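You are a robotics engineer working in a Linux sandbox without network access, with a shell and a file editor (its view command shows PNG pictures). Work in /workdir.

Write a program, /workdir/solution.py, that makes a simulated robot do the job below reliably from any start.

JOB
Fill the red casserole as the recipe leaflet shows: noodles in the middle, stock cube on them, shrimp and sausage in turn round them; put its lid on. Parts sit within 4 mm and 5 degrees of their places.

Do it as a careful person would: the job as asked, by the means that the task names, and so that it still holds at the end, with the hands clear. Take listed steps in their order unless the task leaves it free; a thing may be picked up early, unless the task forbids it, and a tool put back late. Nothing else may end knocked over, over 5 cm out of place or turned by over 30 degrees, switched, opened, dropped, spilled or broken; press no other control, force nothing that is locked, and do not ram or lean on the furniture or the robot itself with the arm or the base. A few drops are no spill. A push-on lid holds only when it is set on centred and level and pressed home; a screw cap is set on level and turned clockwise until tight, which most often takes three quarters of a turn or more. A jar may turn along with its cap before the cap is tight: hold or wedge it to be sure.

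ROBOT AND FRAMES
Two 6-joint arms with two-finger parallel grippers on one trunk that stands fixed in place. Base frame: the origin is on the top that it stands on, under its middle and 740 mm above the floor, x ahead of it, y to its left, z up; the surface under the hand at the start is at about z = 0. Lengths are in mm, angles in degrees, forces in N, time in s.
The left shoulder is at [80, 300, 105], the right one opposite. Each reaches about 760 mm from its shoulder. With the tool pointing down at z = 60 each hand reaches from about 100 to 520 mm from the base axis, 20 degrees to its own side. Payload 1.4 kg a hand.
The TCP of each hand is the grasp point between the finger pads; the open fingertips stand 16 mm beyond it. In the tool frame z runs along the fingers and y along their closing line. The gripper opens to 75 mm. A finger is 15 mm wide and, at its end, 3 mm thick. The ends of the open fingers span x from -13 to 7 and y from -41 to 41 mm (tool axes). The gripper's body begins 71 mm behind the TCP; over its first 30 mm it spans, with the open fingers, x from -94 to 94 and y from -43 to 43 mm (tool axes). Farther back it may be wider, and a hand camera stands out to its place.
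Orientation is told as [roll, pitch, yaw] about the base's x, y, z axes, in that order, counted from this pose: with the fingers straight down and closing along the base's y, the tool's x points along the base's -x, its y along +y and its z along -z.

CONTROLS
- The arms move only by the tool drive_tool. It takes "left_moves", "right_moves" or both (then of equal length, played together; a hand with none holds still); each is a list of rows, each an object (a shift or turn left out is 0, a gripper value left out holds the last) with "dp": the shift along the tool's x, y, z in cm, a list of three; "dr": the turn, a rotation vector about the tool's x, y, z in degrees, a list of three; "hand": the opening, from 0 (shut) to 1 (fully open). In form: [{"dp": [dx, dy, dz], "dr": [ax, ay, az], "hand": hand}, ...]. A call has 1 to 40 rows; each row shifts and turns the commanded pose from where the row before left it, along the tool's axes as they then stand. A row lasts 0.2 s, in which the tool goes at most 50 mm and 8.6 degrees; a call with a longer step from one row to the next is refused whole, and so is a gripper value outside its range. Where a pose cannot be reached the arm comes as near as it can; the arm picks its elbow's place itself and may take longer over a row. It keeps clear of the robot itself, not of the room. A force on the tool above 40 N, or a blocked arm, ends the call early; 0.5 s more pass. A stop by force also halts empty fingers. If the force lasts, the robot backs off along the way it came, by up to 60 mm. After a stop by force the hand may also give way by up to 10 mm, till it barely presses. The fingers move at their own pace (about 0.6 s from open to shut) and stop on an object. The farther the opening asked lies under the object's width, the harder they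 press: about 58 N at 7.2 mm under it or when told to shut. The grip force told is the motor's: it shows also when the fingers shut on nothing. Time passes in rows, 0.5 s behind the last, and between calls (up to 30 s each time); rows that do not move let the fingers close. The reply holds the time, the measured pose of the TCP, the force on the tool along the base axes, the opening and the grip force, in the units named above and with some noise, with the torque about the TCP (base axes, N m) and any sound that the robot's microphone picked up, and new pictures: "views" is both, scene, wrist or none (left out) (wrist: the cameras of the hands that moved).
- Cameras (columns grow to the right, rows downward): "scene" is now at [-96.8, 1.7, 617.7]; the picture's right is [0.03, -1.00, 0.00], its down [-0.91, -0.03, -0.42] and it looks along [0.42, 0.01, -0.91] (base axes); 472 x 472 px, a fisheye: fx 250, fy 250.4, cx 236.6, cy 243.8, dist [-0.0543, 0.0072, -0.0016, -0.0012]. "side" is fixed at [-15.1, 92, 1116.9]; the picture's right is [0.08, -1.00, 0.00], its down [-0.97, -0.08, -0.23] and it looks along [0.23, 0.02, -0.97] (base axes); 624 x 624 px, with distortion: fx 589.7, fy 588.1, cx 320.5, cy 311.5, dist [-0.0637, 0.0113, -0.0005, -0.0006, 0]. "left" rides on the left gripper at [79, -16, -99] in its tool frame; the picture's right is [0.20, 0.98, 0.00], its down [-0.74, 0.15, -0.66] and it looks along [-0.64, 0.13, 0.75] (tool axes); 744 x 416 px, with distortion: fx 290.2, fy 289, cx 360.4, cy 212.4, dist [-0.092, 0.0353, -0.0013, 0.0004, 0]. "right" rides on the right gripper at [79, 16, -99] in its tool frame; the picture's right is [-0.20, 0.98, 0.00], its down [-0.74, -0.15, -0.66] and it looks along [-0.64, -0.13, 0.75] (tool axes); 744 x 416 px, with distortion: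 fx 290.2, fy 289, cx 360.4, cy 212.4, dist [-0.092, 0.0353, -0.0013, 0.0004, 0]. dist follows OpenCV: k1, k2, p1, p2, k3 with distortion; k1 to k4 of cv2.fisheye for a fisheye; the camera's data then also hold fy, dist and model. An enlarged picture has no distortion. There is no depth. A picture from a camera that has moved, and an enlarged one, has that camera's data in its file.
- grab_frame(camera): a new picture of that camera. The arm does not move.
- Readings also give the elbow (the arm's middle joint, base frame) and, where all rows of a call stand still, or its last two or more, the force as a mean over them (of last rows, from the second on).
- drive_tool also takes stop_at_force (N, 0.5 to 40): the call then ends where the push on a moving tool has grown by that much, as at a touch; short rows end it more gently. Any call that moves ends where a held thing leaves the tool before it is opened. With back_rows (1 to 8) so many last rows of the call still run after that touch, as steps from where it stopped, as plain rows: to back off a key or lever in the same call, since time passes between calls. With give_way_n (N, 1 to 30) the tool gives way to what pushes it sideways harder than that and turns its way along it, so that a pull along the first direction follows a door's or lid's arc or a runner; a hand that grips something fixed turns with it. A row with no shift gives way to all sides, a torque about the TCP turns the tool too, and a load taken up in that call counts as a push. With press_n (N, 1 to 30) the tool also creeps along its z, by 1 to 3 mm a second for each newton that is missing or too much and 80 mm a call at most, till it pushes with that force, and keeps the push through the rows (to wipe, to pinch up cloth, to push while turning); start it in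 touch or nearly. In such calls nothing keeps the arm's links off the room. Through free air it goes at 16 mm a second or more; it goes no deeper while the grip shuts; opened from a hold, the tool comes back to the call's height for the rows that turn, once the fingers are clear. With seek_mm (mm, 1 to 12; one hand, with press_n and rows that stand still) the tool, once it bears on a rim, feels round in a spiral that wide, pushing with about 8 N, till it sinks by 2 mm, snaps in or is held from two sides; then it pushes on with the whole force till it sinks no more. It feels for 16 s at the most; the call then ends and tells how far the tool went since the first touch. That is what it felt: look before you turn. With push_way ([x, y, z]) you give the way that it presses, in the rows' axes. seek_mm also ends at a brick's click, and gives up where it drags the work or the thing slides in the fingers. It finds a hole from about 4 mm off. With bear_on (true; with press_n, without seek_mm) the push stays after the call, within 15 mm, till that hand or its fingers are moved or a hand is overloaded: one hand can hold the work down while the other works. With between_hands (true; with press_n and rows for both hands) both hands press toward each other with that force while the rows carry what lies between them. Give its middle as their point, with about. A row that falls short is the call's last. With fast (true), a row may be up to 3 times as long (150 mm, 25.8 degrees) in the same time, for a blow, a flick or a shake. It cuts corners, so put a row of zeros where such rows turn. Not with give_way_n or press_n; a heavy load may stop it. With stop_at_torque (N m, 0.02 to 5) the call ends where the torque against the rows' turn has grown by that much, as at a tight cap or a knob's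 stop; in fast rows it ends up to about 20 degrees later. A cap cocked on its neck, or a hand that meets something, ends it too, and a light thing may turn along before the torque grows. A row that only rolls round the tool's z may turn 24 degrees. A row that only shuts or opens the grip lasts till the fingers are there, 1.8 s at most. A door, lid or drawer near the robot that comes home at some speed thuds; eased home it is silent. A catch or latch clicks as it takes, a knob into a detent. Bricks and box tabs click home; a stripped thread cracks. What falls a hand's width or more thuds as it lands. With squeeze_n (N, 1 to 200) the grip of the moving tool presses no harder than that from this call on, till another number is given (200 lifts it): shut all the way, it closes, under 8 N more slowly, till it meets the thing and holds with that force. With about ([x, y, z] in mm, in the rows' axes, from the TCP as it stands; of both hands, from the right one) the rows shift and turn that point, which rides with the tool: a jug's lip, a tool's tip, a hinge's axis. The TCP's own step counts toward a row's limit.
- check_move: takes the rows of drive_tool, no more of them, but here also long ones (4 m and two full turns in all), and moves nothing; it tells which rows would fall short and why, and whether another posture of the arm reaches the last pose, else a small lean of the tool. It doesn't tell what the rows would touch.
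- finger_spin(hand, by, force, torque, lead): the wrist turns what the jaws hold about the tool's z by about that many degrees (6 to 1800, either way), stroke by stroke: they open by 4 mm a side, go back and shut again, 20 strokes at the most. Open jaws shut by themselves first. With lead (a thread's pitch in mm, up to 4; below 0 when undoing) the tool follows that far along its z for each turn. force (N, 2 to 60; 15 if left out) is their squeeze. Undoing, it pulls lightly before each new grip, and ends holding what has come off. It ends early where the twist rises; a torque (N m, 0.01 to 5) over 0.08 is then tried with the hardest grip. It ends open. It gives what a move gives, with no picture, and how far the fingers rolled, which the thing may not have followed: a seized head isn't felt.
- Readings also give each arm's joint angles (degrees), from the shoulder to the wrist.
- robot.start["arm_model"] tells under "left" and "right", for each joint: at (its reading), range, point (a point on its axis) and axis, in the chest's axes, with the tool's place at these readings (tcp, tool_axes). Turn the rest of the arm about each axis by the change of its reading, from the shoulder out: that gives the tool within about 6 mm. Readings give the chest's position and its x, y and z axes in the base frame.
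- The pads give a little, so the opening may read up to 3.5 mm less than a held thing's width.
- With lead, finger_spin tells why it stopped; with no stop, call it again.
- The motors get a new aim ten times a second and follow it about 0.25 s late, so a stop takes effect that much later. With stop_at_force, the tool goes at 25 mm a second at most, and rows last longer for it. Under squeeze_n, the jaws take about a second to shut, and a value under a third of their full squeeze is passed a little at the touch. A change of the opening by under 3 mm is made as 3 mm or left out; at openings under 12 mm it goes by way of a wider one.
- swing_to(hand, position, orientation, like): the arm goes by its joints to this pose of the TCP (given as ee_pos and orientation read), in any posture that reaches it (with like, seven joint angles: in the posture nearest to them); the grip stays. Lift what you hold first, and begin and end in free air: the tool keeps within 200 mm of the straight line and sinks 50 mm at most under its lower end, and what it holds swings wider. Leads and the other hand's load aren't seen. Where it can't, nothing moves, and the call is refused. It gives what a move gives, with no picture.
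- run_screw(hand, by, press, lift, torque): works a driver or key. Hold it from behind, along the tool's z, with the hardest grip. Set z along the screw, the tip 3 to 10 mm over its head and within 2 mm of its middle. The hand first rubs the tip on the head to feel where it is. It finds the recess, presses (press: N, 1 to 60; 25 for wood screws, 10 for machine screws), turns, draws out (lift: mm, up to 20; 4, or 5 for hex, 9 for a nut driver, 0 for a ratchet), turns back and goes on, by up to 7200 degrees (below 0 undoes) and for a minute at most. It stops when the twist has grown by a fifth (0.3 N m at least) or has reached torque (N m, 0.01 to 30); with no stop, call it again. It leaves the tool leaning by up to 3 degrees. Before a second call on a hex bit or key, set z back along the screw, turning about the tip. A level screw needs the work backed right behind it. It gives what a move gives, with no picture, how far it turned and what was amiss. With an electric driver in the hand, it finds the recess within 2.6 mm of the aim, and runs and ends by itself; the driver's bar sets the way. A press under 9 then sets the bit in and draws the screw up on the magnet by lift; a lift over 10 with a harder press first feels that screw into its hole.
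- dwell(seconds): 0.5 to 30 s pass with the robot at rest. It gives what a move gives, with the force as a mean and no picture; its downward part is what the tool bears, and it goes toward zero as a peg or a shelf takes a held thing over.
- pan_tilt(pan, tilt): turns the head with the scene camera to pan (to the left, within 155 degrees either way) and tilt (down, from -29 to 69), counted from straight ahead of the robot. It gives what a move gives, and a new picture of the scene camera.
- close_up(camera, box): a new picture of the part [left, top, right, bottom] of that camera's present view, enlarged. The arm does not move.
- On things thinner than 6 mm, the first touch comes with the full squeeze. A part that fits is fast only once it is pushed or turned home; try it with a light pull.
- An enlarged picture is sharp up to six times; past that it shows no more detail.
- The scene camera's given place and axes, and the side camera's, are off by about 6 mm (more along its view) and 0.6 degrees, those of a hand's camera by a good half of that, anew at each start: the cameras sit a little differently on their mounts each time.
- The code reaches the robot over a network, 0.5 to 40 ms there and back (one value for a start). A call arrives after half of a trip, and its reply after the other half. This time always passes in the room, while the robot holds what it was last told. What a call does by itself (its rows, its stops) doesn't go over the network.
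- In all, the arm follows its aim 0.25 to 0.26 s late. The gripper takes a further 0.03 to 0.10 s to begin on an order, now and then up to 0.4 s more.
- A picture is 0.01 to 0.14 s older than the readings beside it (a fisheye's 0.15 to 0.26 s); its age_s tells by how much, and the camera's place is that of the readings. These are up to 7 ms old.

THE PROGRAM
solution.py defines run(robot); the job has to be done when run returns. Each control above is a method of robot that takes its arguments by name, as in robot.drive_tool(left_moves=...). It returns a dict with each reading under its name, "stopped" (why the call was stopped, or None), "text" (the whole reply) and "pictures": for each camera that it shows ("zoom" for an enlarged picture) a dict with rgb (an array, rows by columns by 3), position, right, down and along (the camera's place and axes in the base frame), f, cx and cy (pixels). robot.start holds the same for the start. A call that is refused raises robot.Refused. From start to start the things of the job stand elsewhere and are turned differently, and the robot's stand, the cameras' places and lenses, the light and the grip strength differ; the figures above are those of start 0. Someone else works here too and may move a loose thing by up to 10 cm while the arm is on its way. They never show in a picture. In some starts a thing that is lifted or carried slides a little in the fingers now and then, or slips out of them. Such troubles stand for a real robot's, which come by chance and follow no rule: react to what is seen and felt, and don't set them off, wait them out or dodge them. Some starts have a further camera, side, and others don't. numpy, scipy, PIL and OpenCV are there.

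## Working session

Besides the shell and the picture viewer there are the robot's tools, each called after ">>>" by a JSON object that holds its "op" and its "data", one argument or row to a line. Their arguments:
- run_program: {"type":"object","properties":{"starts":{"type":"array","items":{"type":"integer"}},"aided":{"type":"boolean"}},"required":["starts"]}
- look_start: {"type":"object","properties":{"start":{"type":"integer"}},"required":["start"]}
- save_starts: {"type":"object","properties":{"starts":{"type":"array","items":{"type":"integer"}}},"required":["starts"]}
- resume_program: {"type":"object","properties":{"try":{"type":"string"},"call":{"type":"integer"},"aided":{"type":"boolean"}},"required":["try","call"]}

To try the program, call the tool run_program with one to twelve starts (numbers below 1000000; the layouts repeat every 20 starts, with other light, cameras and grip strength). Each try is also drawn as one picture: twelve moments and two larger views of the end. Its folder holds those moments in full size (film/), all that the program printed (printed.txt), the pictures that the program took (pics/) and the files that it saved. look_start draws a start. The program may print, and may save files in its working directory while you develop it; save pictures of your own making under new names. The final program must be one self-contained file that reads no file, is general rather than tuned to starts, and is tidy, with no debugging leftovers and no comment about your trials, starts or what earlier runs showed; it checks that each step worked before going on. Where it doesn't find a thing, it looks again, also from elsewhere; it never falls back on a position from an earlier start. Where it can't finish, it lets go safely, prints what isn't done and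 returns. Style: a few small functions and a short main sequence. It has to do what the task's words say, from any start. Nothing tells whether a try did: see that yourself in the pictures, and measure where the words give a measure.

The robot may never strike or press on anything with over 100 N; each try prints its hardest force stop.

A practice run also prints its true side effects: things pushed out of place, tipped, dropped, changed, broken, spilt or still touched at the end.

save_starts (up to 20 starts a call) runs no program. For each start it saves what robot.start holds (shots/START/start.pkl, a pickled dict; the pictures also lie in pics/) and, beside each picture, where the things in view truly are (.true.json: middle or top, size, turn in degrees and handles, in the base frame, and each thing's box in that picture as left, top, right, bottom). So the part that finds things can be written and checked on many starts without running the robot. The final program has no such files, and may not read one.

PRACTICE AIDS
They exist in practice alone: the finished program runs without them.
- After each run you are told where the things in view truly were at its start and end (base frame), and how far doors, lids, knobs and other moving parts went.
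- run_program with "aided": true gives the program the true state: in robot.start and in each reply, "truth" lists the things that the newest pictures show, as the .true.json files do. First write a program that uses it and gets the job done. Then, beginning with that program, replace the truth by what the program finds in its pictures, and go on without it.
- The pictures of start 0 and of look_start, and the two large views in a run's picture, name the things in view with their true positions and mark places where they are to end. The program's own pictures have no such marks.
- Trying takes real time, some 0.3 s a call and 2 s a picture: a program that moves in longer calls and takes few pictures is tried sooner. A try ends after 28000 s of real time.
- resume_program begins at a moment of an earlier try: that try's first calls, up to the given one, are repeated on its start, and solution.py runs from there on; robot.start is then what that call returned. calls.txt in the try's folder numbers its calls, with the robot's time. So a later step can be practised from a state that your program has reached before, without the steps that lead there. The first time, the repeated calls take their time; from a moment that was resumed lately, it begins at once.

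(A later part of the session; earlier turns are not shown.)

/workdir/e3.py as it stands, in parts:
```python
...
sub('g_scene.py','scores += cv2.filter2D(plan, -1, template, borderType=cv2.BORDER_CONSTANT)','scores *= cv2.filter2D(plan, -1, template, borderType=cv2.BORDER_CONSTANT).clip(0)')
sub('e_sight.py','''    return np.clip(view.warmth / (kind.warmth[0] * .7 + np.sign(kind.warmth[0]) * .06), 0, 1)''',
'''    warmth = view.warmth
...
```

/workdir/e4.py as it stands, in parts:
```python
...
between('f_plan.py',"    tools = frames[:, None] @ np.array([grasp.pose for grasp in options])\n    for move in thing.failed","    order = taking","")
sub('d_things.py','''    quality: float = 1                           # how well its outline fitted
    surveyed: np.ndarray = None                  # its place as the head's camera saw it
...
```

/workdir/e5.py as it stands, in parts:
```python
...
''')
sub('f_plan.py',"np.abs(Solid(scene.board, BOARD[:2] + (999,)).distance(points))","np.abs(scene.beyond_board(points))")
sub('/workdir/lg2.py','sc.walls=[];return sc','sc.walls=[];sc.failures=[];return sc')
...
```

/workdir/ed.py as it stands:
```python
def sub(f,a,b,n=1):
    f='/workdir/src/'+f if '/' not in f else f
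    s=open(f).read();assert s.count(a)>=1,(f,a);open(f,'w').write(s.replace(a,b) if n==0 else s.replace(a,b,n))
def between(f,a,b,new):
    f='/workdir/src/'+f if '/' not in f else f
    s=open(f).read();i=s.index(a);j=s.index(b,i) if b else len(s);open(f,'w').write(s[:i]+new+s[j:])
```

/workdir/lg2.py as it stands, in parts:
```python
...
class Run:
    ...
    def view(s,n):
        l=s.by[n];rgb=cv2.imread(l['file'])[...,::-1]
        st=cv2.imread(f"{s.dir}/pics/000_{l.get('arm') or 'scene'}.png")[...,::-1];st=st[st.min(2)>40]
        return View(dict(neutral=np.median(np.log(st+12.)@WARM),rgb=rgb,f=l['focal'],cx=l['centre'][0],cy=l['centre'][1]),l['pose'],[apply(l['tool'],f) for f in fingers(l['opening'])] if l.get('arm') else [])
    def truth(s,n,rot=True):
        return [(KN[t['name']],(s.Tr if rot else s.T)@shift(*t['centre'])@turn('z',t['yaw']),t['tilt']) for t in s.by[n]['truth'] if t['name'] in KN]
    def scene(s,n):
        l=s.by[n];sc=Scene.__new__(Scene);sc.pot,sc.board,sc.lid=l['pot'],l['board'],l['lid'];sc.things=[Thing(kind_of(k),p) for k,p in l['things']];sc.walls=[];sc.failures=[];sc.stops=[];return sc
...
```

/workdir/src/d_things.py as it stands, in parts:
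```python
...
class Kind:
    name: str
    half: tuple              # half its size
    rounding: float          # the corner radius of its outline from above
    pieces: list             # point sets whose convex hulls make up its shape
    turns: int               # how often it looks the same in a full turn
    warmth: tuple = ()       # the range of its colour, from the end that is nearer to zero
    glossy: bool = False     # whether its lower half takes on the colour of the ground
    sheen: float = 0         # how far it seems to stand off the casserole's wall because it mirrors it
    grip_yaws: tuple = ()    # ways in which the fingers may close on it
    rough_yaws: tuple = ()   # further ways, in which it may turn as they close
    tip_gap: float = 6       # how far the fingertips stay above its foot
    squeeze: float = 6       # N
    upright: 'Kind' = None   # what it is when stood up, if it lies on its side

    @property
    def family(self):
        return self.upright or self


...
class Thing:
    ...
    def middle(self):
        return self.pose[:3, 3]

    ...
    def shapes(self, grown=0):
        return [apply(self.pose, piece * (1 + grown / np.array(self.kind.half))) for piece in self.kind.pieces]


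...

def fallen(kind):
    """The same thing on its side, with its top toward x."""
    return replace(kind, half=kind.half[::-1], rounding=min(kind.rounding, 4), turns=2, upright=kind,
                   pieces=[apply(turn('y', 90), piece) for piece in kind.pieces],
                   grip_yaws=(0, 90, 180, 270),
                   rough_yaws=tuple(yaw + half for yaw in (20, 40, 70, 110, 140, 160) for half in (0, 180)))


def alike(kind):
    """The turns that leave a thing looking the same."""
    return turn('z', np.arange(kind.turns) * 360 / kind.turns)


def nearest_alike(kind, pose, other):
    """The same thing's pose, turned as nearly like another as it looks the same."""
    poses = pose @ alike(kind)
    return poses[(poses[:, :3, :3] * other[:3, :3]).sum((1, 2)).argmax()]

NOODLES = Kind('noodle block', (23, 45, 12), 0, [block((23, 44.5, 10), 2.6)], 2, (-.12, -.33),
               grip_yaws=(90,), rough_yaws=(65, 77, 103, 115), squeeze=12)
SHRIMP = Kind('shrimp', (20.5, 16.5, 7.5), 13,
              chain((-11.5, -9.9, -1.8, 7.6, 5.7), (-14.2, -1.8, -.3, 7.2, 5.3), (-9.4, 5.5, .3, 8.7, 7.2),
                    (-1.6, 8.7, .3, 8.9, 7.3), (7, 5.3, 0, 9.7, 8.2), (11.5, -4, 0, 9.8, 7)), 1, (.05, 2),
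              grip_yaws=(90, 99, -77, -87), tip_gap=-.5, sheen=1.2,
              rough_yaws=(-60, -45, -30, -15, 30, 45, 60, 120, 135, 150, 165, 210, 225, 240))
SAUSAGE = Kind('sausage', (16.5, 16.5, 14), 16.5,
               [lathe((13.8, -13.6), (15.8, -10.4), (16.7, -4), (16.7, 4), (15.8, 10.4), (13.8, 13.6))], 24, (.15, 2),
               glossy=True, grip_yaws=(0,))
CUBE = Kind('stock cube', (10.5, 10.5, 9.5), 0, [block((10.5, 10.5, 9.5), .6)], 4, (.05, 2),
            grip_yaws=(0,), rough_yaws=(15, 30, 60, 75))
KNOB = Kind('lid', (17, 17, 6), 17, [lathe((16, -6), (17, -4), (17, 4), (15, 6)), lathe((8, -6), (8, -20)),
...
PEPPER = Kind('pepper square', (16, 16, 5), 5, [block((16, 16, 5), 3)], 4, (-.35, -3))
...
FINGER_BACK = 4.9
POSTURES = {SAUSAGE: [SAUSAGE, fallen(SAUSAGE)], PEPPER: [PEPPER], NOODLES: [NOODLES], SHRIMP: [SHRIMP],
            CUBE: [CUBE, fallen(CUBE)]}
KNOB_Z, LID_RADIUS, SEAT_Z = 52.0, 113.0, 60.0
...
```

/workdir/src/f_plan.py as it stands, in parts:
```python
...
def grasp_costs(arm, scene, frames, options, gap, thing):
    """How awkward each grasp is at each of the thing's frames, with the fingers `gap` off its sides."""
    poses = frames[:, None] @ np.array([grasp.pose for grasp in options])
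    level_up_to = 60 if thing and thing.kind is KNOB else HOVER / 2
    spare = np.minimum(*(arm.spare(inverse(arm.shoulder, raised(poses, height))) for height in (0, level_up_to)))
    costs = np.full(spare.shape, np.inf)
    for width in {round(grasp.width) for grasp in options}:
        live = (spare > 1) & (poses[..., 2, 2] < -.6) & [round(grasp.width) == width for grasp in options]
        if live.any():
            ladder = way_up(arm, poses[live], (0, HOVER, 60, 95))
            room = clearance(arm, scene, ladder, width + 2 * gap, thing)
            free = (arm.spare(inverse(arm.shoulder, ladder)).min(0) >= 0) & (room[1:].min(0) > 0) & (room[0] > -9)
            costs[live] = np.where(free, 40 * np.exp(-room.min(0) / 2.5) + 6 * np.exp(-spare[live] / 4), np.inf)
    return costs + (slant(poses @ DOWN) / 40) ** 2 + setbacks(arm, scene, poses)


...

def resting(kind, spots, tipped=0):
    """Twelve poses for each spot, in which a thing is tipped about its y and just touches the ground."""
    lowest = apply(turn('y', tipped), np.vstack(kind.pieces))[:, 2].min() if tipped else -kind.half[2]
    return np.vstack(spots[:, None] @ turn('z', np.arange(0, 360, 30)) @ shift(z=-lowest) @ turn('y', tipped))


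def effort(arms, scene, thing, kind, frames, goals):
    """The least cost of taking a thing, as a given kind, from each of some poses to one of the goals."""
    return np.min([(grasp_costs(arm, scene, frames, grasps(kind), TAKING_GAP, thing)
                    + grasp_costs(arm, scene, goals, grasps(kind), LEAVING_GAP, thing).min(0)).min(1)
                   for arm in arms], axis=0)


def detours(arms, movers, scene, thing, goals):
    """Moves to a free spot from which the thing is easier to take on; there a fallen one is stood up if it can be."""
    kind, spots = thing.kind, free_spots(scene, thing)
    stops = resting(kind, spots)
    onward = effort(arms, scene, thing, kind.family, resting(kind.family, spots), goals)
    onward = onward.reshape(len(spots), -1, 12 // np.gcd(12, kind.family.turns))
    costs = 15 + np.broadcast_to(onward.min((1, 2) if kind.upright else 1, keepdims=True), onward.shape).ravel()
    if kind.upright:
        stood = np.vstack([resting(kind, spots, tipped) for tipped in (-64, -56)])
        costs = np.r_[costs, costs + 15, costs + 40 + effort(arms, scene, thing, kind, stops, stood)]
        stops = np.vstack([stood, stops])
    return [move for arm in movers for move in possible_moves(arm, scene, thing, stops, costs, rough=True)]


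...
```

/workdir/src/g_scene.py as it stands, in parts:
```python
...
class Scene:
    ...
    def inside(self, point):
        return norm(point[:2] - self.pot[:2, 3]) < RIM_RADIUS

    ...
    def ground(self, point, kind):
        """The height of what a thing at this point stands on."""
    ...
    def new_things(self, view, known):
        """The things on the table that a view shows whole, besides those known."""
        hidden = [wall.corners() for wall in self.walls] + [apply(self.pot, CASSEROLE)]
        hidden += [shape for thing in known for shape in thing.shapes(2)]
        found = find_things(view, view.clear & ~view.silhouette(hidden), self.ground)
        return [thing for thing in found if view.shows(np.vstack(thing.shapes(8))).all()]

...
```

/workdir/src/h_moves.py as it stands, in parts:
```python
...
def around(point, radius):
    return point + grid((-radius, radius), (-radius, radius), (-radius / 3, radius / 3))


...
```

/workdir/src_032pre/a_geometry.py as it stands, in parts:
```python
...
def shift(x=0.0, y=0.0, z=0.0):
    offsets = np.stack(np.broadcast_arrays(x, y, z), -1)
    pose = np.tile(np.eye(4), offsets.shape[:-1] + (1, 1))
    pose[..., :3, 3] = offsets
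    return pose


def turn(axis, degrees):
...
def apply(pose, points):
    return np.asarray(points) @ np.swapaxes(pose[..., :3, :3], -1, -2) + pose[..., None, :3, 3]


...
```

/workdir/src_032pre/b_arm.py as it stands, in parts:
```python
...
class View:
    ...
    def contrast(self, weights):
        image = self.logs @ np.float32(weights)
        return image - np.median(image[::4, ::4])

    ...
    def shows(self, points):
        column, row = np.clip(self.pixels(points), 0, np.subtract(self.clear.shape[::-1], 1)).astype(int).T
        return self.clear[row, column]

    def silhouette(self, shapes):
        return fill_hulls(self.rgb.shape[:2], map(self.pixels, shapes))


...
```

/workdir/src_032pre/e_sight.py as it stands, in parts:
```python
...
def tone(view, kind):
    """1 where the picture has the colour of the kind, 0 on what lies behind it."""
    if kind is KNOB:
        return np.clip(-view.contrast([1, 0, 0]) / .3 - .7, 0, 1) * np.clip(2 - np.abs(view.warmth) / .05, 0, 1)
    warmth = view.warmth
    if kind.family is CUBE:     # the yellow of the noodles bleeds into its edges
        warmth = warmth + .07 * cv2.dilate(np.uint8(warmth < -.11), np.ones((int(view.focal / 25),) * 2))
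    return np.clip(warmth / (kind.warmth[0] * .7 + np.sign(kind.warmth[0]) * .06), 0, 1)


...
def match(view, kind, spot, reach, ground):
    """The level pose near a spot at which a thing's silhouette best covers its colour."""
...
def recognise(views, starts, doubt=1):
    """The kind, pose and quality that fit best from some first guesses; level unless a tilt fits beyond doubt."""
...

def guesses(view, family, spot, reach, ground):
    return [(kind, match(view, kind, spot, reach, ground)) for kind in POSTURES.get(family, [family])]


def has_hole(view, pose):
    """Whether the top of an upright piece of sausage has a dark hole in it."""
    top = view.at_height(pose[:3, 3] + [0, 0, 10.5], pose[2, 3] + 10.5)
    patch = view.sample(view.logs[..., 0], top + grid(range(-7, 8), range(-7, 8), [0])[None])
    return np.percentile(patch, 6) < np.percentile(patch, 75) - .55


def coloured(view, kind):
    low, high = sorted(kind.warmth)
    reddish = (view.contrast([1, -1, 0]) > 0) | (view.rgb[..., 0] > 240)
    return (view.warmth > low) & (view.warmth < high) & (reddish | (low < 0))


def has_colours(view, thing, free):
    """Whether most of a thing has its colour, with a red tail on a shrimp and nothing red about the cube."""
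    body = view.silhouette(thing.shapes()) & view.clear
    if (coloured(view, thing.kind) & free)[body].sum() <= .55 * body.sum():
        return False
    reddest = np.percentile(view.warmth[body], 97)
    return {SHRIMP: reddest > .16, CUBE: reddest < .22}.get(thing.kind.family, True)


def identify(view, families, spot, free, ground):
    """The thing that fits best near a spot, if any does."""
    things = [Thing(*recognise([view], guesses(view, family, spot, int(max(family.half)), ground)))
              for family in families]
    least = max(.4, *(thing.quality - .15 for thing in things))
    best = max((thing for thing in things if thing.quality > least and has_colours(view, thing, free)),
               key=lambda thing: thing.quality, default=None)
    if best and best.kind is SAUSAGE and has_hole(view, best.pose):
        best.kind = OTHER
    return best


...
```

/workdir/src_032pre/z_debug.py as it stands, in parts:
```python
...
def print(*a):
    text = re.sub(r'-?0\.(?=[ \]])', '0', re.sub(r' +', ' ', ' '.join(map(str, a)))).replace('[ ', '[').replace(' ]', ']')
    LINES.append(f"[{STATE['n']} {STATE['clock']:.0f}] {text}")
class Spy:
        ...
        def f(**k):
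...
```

View /workdir/v/a.png

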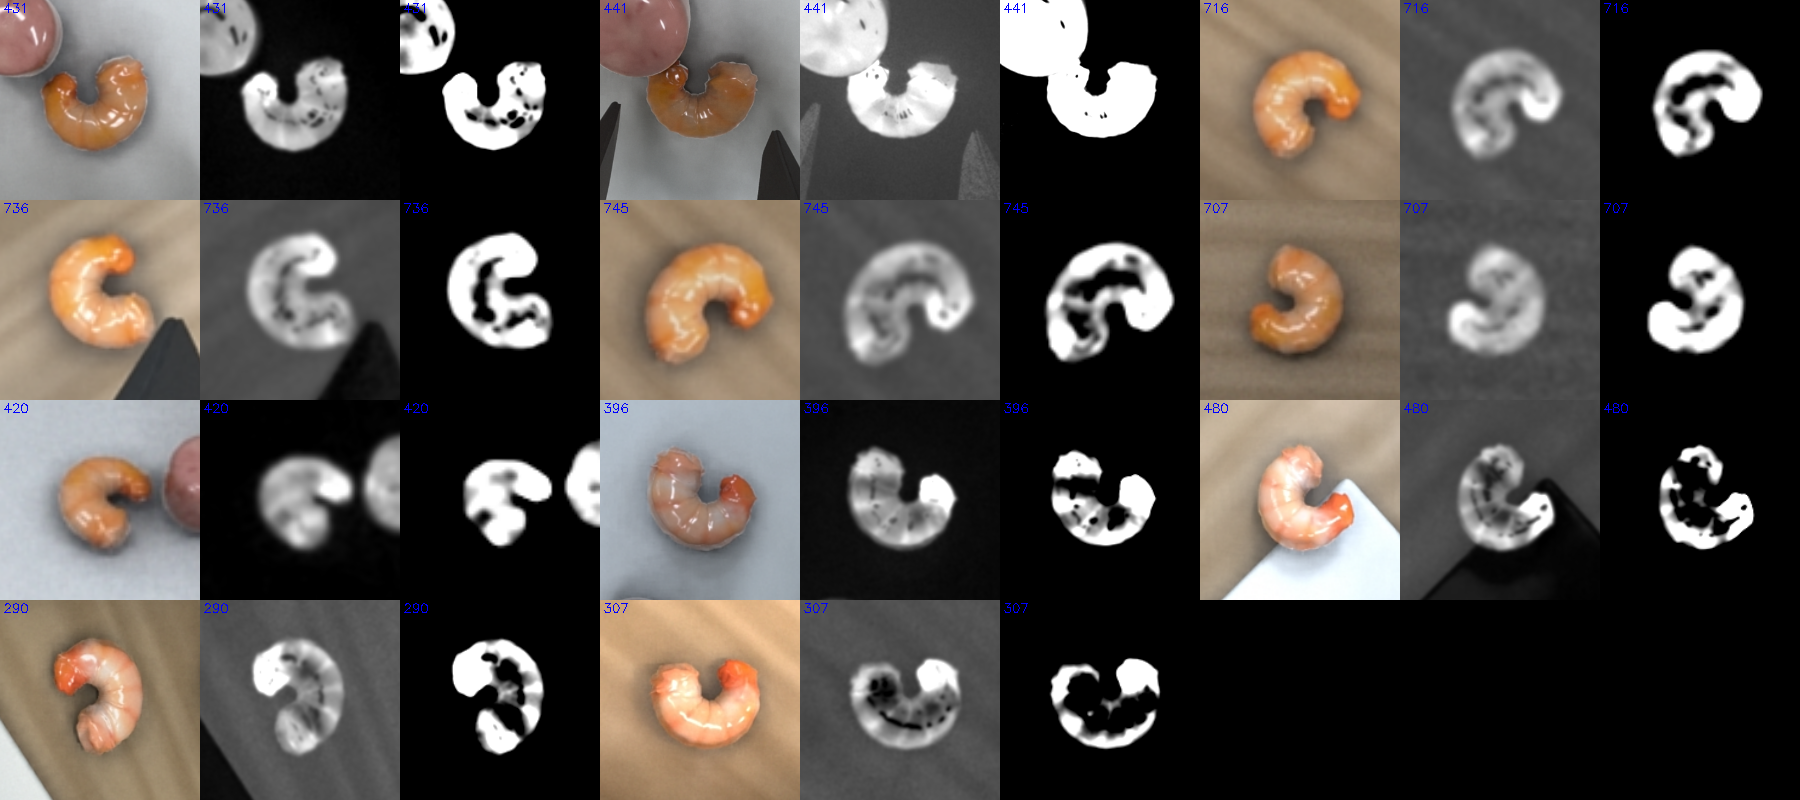

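```bash
cd /workdir && python3 - <<'E'
from ed import *
sub('d_things.py','''    upright: 'Kind' = None   # what it is when stood up, if it lies on its side
''','''    upright: 'Kind' = None   # what it is when set right, if it lies on its side or back
    righting: tuple = ()     # how far it is then tipped, and how high it is held, to be let go
''')
between('d_things.py','def fallen(','def alike(','''def fallen(kind):
    """The same thing on its side, with its top toward x."""
    return replace(kind, half=kind.half[::-1], rounding=min(kind.rounding, 4), turns=2, upright=kind,
                   pieces=[apply(turn('y', 90), piece) for piece in kind.pieces], righting=((-64, 0), (-56, 0)),
                   grip_yaws=(0, 90, 180, 270),
                   rough_yaws=tuple(yaw + half for yaw in (20, 40, 70, 110, 140, 160) for half in (0, 180)))


def overturned(kind):
    """The same thing on its back, with its length along y."""
    return replace(kind, half=(kind.half[1], kind.half[0], kind.half[2]), upright=kind,
                   pieces=[apply(turn('y', 180) @ turn('z', 90), piece) for piece in kind.pieces],
                   righting=((-108, 38), (108, 38)), grip_yaws=tuple(-90 - yaw for yaw in kind.grip_yaws),
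                   rough_yaws=tuple(-90 - yaw for yaw in kind.rough_yaws))


''')
sub('d_things.py','''POSTURES = {SAUSAGE: [SAUSAGE, fallen(SAUSAGE)], PEPPER: [PEPPER], NOODLES: [NOODLES], SHRIMP: [SHRIMP],
            CUBE: [CUBE, fallen(CUBE)]}''','''UPTURNED_SHRIMP = overturned(SHRIMP)
POSTURES = {SAUSAGE: [SAUSAGE, fallen(SAUSAGE)], SHRIMP: [SHRIMP, UPTURNED_SHRIMP], CUBE: [CUBE, fallen(CUBE)]}''')
sub('f_plan.py','''def resting(kind, spots, tipped=0):
    """Twelve poses for each spot, in which a thing is tipped about its y and just touches the ground."""
    lowest = apply(turn('y', tipped), np.vstack(kind.pieces))[:, 2].min() if tipped else -kind.half[2]
    return np.vstack(spots[:, None] @ turn('z', np.arange(0, 360, 30)) @ shift(z=-lowest) @ turn('y', tipped))
''','''def resting(kind, spots, tipped=0, gap=0):
    """Twelve poses for each spot, in which a thing is tipped about its y and is a gap above the ground."""
    lowest = apply(turn('y', tipped), np.vstack(kind.pieces))[:, 2].min() if tipped else -kind.half[2]
    return np.vstack(spots[:, None] @ turn('z', np.arange(0, 360, 30)) @ shift(z=gap - lowest) @ turn('y', tipped))
''')
sub('f_plan.py','''        stood = np.vstack([resting(kind, spots, tipped) for tipped in (-64, -56)])
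        costs = np.r_[costs, costs + 15, costs + 40 + effort(arms, scene, thing, kind, stops, stood)]
        stops = np.vstack([stood, stops])
''','''        righted = np.vstack([resting(kind, spots, *way) for way in kind.righting])
        costs = np.r_[costs, costs + 10, costs + 40 + effort(arms, scene, thing, kind, stops, righted)]
        stops = np.vstack([righted, stops])
''')
sub('f_plan.py','there a fallen one is stood up if it can be."""','there a fallen one is set right if it can be."""')
sub('f_plan.py','(poses[..., 2, 2] < -.6)','(poses[..., 2, 2] < -.46)')
sub('e_sight.py','''    warmth = view.warmth
    if kind.family is CUBE:''','''    if kind is UPTURNED_SHRIMP:     # it is orange underneath
        redness = view.contrast([1, -1, 0])
        return np.clip((redness - np.percentile(redness[::4, ::4], 75)) / .1 - .3, 0, 1)
    warmth = view.warmth
    if kind.family is CUBE:''')
E
cat > t80.py <<'E'
import sys
from lg2 import *
for r in sys.argv[1:]:
  try: R=Run(r[5:])
  except Exception: continue
  for l in R.log:
    n=l['n']
    if not l['truth'] or 'file' not in l: continue
    if 'size_up' in l['by']: ts=[t for t in R.truth(n) if t[0] is SHRIMP and norm(t[1][:3,3]-l['at'])<15]
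    elif 'scan' in l['by'] and (n<62 or r.endswith('032_start96') and 417<n<709 and n%3==0): ts=[t for t in R.truth(n) if t[0] is SHRIMP]
    else: continue
    if not ts: continue
    v=R.view(n);sc=R.scene(n)
    for t in ts:
        p=t[1][:3,3]
        if not v.shows(around(p,30)).all() or (l['arm'] is None and sc.inside(p)): continue
        fits=[recognise([v],[(k,match(v,k,p,12,sc.ground))]) for k in (SHRIMP,UPTURNED_SHRIMP)]
        body=v.silhouette(Thing(*fits[1]).shapes())
        print(r[5:],n,'hand' if l['arm'] else 'head','in' if sc.inside(p) else 'out',t[2],*[f'{f[2]:.2f}' for f in fits],f'{fits[1][2]-fits[0][2]:.2f}',*np.percentile(v.warmth[body],[5,50,97]).round(2),flush=True)
E
(python3 t80.py runs/032_* runs/030_start5* > v/o1.txt &  python3 t80.py runs/031_* runs/030_start[67]* > v/o2.txt; wait); cat v/o1.txt v/o2.txt > v/o.txt; wc -l v/o.txt; sort -k8,8gr v/o.txt | head -40
```

```text
433 v/o.txt
032_start96 573 head out 172 0.59 0.85 0.26 -0.05 0.07 0.11
032_start96 657 head out 172 0.59 0.85 0.26 -0.06 0.07 0.11
032_start96 431 hand out 172 0.58 0.82 0.24 -0.1 0.08 0.17
032_start96 519 head out 172 0.60 0.84 0.24 -0.05 0.07 0.11
031_start74 56 head out 24 0.63 0.80 0.17 0.07 0.16 0.42
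032_start96 420 head out 32 0.57 0.72 0.15 0.07 0.16 0.37
032_start84 351 hand in 0 0.49 0.63 0.14 0.04 0.13 0.42
032_start96 56 head out 31 0.57 0.71 0.13 0.05 0.12 0.35
030_start63 56 head out 31 0.69 0.81 0.12 0.09 0.16 0.38
031_start64 56 head out 26 0.63 0.75 0.12 0.07 0.14 0.36
031_start64 56 head out 20 0.65 0.74 0.10 0.08 0.15 0.39
032_start96 420 head out 172 0.67 0.76 0.09 0.0 0.09 0.23
032_start96 657 head out 0 0.68 0.77 0.09 0.08 0.16 0.42
030_start63 56 head out 0 0.73 0.81 0.08 0.08 0.15 0.37
032_start84 56 head out 26 0.65 0.73 0.08 0.07 0.14 0.35
032_start98 56 head out 45 0.65 0.73 0.08 0.05 0.16 0.41
030_start56 56 head out 31 0.63 0.70 0.07 0.08 0.12 0.38
031_start71 56 head out 22 0.66 0.73 0.07 0.08 0.14 0.36
031_start72 56 head out 0 0.74 0.81 0.07 0.1 0.16 0.4
031_start78 56 head out 45 0.66 0.73 0.07 0.04 0.15 0.42
030_start55 56 head out 0 0.78 0.84 0.06 0.05 0.16 0.33
030_start66 56 head out 0 0.69 0.74 0.05 0.07 0.12 0.39
030_start73 56 head out 0 0.72 0.78 0.05 0.08 0.12 0.4
032_start88 57 head out 0 0.72 0.77 0.05 0.09 0.16 0.4
032_start95 56 head out 0 0.78 0.83 0.05 0.05 0.15 0.34
032_start96 56 head out 0 0.69 0.73 0.05 0.04 0.14 0.4
030_start52 56 head out 0 0.74 0.78 0.04 0.07 0.14 0.39
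030_start62 56 head out 0 0.74 0.78 0.04 0.07 0.15 0.39
031_start72 57 head out 0 0.74 0.78 0.04 0.1 0.17 0.42
032_start80 56 head out 0 0.79 0.83 0.04 0.05 0.16 0.41
030_start52 57 head out 0 0.76 0.80 0.03 0.07 0.15 0.4
030_start73 56 head out 0 0.72 0.74 0.03 0.05 0.13 0.39
031_start72 56 head out 0 0.74 0.77 0.03 0.09 0.15 0.4
031_start74 56 head out 0 0.76 0.79 0.03 0.08 0.16 0.39
031_start74 57 head out 0 0.72 0.75 0.03 0.07 0.16 0.42
031_start77 56 head out 0 0.77 0.80 0.03 0.07 0.14 0.39
031_start78 56 head out 0 0.75 0.79 0.03 0.09 0.16 0.38
031_start99 56 head out 0 0.76 0.79 0.03 0.09 0.15 0.37
032_start87 56 head out 0 0.77 0.80 0.03 0.08 0.16 0.39
032_start91 56 head out 22 0.68 0.71 0.03 0.08 0.13 0.35
```

```bash
cd /workdir && echo lowest red; sort -k11,11g v/o.txt | head -24; echo lowest p5; sort -k9,9g v/o.txt | head -16; echo hand; grep hand v/o.txt | sort -k8,8gr | head -12; sed -i 's/(n<62 or/(n<62 or/' t80.py; python3 t80.py runs/032_start96 | grep " 172 "
```

```text
lowest red
032_start96 519 head out 172 0.60 0.84 0.24 -0.05 0.07 0.11
032_start96 573 head out 172 0.59 0.85 0.26 -0.05 0.07 0.11
032_start96 657 head out 172 0.59 0.85 0.26 -0.06 0.07 0.11
030_start51 56 head out 22 0.80 0.60 -0.20 0.01 0.12 0.17
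032_start96 431 hand out 172 0.58 0.82 0.24 -0.1 0.08 0.17
030_start51 56 head out 0 0.81 0.42 -0.38 0.01 0.12 0.23
032_start96 420 head out 172 0.67 0.76 0.09 0.0 0.09 0.23
030_start69 56 head out 0 0.87 0.67 -0.19 0.01 0.12 0.26
030_start51 57 head out 0 0.80 0.46 -0.33 -0.0 0.12 0.27
030_start63 57 head out 0 0.85 0.85 0.00 0.04 0.15 0.28
030_start51 56 head out 0 0.67 0.39 -0.28 0.01 0.1 0.3
030_start69 56 head out 0 0.78 0.57 -0.21 0.03 0.12 0.3
032_start89 56 head out 0 0.73 0.70 -0.03 0.06 0.12 0.31
032_start97 56 head out 0 0.80 0.62 -0.18 0.03 0.12 0.31
030_start66 56 head out 0 0.76 0.55 -0.21 0.02 0.12 0.32
032_start89 56 head out 0 0.76 0.66 -0.10 0.06 0.12 0.32
030_start55 56 head out 0 0.78 0.84 0.06 0.05 0.16 0.33
031_start67 56 head out 39 0.59 0.50 -0.08 -0.01 0.13 0.33
032_start87 56 head out 39 0.55 0.50 -0.04 -0.01 0.13 0.33
032_start97 57 head out 0 0.78 0.62 -0.15 0.03 0.12 0.33
030_start56 56 head out 0 0.76 0.69 -0.07 0.05 0.12 0.34
030_start66 56 head out 0 0.74 0.55 -0.18 0.06 0.12 0.34
030_start69 56 head out 0 0.75 0.65 -0.10 0.02 0.12 0.34
031_start67 57 head out 39 0.53 0.47 -0.06 -0.0 0.14 0.34
lowest p5
032_start96 431 hand out 172 0.58 0.82 0.24 -0.1 0.08 0.17
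031_start79 202 hand out 0 0.76 0.40 -0.36 -0.06 0.08 0.41
032_start96 657 head out 172 0.59 0.85 0.26 -0.06 0.07 0.11
032_start84 437 hand out 0 0.81 0.74 -0.08 -0.05 0.12 0.41
032_start96 519 head out 172 0.60 0.84 0.24 -0.05 0.07 0.11
032_start96 573 head out 172 0.59 0.85 0.26 -0.05 0.07 0.11
032_start95 291 hand in 0 0.85 0.61 -0.24 -0.04 0.13 0.41
032_start84 307 hand out 0 0.83 0.72 -0.12 -0.02 0.12 0.4
031_start67 56 head out 39 0.59 0.50 -0.08 -0.01 0.13 0.33
032_start87 56 head out 39 0.55 0.50 -0.04 -0.01 0.13 0.33
030_start51 57 head out 0 0.80 0.46 -0.33 -0.0 0.12 0.27
031_start67 346 hand out 39 0.53 0.50 -0.03 0.0 0.15 0.36
031_start67 57 head out 39 0.53 0.47 -0.06 -0.0 0.14 0.34
032_start87 57 head out 39 0.55 0.47 -0.08 0.0 0.13 0.34
032_start96 420 head out 172 0.67 0.76 0.09 0.0 0.09 0.23
032_start97 270 hand in 0 0.85 0.47 -0.38 -0.0 0.13 0.42
hand
032_start96 431 hand out 172 0.58 0.82 0.24 -0.1 0.08 0.17
032_start84 351 hand in 0 0.49 0.63 0.14 0.04 0.13 0.42
032_start87 442 hand out 39 0.51 0.53 0.01 0.01 0.15 0.36
030_start69 424 hand out 0 0.75 0.75 0.00 0.07 0.14 0.41
030_start52 720 hand out 0 0.79 0.76 -0.02 0.07 0.15 0.43
031_start67 346 hand out 39 0.53 0.50 -0.03 0.0 0.15 0.36
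032_start98 476 hand out 0 0.80 0.75 -0.04 0.07 0.13 0.42
031_start64 327 hand out 0 0.81 0.76 -0.05 0.07 0.14 0.4
030_start55 362 hand out 0 0.83 0.77 -0.06 0.06 0.15 0.42
030_start66 503 hand out 0 0.82 0.75 -0.06 0.07 0.15 0.41
031_start61 520 hand in 0 0.68 0.62 -0.06 0.07 0.13 0.43
031_start71 421 hand out 0 0.83 0.77 -0.06 0.07 0.15 0.44
032_start96 420 head out 172 0.67 0.76 0.09 0.0 0.09 0.23
032_start96 431 hand out 172 0.58 0.82 0.24 -0.1 0.08 0.17
032_start96 519 head out 172 0.60 0.84 0.24 -0.05 0.07 0.11
032_start96 573 head out 172 0.59 0.85 0.26 -0.05 0.07 0.11
032_start96 657 head out 172 0.59 0.85 0.26 -0.06 0.07 0.11
```

```bash
cd /workdir && python3 - <<'E'
from ed import *
between('e_sight.py','def guesses(','def has_hole(','')
between('e_sight.py','def coloured(','def identify(','''def coloured(view, kind):
    if kind is UPTURNED_SHRIMP:
        return tone(view, kind) > .5
    low, high = sorted(kind.warmth)
    reddish = (view.contrast([1, -1, 0]) > 0) | (view.rgb[..., 0] > 240)
    return (view.warmth > low) & (view.warmth < high) & (reddish | (low < 0))


def has_colours(view, thing, free):
    """Whether most of a thing has its colour, and its reddest part is as red as it should be."""
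    body = view.silhouette(thing.shapes()) & view.clear
    if (coloured(view, thing.kind) & free)[body].sum() <= .55 * body.sum():
        return False
    return thing.kind.reddest[0] < np.percentile(view.warmth[body], 97) < thing.kind.reddest[1]


def guesses(view, family, spot, reach, ground):
    """A first pose for each posture of a thing; only its colours tell well that a shrimp is on its back."""
    found = [(kind, match(view, kind, spot, reach, ground)) for kind in POSTURES.get(family, [family])]
    return [(kind, pose) for kind, pose in found
            if kind is not UPTURNED_SHRIMP or has_colours(view, Thing(kind, pose), view.clear)]


''')
sub('d_things.py','''    glossy: bool = False ''','''    reddest: tuple = (-9, 9) # the range of its warmest part
    glossy: bool = False ''')
sub('d_things.py','''grip_yaws=(90, 99, -77, -87), tip_gap=-.5, sheen=1.2,''','''reddest=(.16, 9), grip_yaws=(90, 99, -77, -87), tip_gap=-.5, sheen=1.2,''')
sub('d_things.py','''            grip_yaws=(0,), rough_yaws=(15, 30, 60, 75))''','''            reddest=(-9, .22), grip_yaws=(0,), rough_yaws=(15, 30, 60, 75))''')
sub('d_things.py','''UPTURNED_SHRIMP = overturned(SHRIMP)''','''UPTURNED_SHRIMP = replace(overturned(SHRIMP), reddest=(-9, .27))''')
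E
cat > t81.py <<'E'
import sys
from lg2 import *
for r in sys.argv[1:]:
  try: R=Run(r[5:])
  except Exception: continue
  ls=[l for l in R.log if 'file' in l and l['truth']]
  sel=[l for l in ls if 'scan' in l['by']][:2]+[l for l in ls if 'size_up' in l['by']][::2]+[l for l in ls if 'search' in l['by']][:17]
  if r.endswith('032_start96'): sel+=[l for l in ls if 'scan' in l['by'] and 700<l['n']<715]
  for l in sel:
    n=l['n'];v=R.view(n);sc=R.scene(n)
    for t in sc.new_things(v,[]):
        if t.kind is UPTURNED_SHRIMP:
            m=min(l['truth'],key=lambda x:norm(apply(R.Tr,[x['centre']])[0,:2]-t.middle[:2]))
            print(r[5:],n,l['by'][-2],l['arm'],t.middle.round(),round(t.quality,2),m['name'],m['tilt'],norm(apply(R.Tr,[m['centre']])[0,:2]-t.middle[:2]).round(),flush=True)
E
(timeout 560 python3 t81.py runs/032_* > v/o1.txt &  timeout 560 python3 t81.py runs/031_* runs/030_start51 > v/o2.txt; wait); cat v/o1.txt v/o2.txt
```

```text
032_start119 221 search left [ 196. -206.    8.] 0.44 smoked sausage chunk 71 13.0
032_start96 480 size_up right [167. -53.   8.] 0.87 boiled shrimp 172 2.0
032_start96 716 search left [169. -54.   8.] 0.84 boiled shrimp 172 0.0
032_start96 745 search left [169. -53.   8.] 0.89 boiled shrimp 172 1.0
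032_start96 747 search left [168. -54.   8.] 0.95 boiled shrimp 172 1.0
032_start96 707 survey None [168. -53.   8.] 0.86 boiled shrimp 172 1.0
```

```bash
cd /workdir; ls; wc -l src/*.py; cat b.sh build.sh
```

```text
b.sh
bear21.pkl
bound.pkl
build.sh
cal21.pkl
cam.py
col.py
e1.py
e2.py
e3.py
e4.py
e5.py
ed.py
emu.py
exrings.py
fitm.py
kin.py
lag.py
leaf.py
lg.py
lg2.py
lib0.py
lib1.py
lib2.py
mont.py
o1.txt
o2.txt
pics
ring.py
rings10.pkl
rings_006_start10.pkl
runs
s.sh
score.py
shots
solution.py
src
src_019
src_029
src_030
src_031
src_032pre
src_bak_1830
stair.py
start0
surv.py
t1.py
t10.py
t11.py
t12.py
t13.py
t14.py
t15.py
t16.py
t17.py
t18.py
t19.py
t2.py
t20.py
t21.py
t22.py
t23.py
t24.py
t25.py
t26.py
t27.py
t28.py
t29.py
t3.py
t30.py
t31.py
t32.py
t33.py
t34.py
t35.py
t36.py
t37.py
t38.py
t39.py
t4.py
t40.py
t41.py
t42.py
t43.py
t44.py
t45.py
t46.py
t47.py
t48.py
t49.py
t5.py
t50.py
t51.py
t52.py
t53.py
t54.py
t6.py
t60.py
t61.py
t62.py
t63.py
t64.py
t65.py
t66.py
t67.py
t7.py
t70.py
t71.py
t72.py
t73.py
t74.py
t75.py
t76.py
t77.py
t78.py
t79.py
t8.py
t80.py
t81.py
t82.py
t83.py
t84.py
t85.py
t86.py
t87.py
t88.py
t89.py
t9.py
t_cal.py
t_cal2.py
t_cal3.py
t_fine.py
t_k.py
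t_plan.py
t_probe.py
t_probe2.py
t_probe3.py
tr.py
v
x_aided.py
x_cal.py
x_ctrl.py
x_fine.py
x_push.py
x_self.py
x_self2.py
x_shrimp.py
   97 src/a_geometry.py
  353 src/b_arm.py
  117 src/c_casserole.py
  144 src/d_things.py
  182 src/e_sight.py
  314 src/f_plan.py
  244 src/g_scene.py
  359 src/h_moves.py
  146 src/i_main.py
   63 src/z_debug.py
 2019 total
#!/bin/bash
cd /workdir; ./build.sh src/[a-i]_*.py src/z_debug.py && python3 -m pyflakes solution.py 2>/dev/null | grep -v "redefinition\|multiple"; date
#!/bin/bash
# usage: build.sh extra-files...   (core parts + given files -> solution.py)
cd /workdir; cat "$@" > solution.py; python3 -c "import ast;ast.parse(open('solution.py').read())"
```

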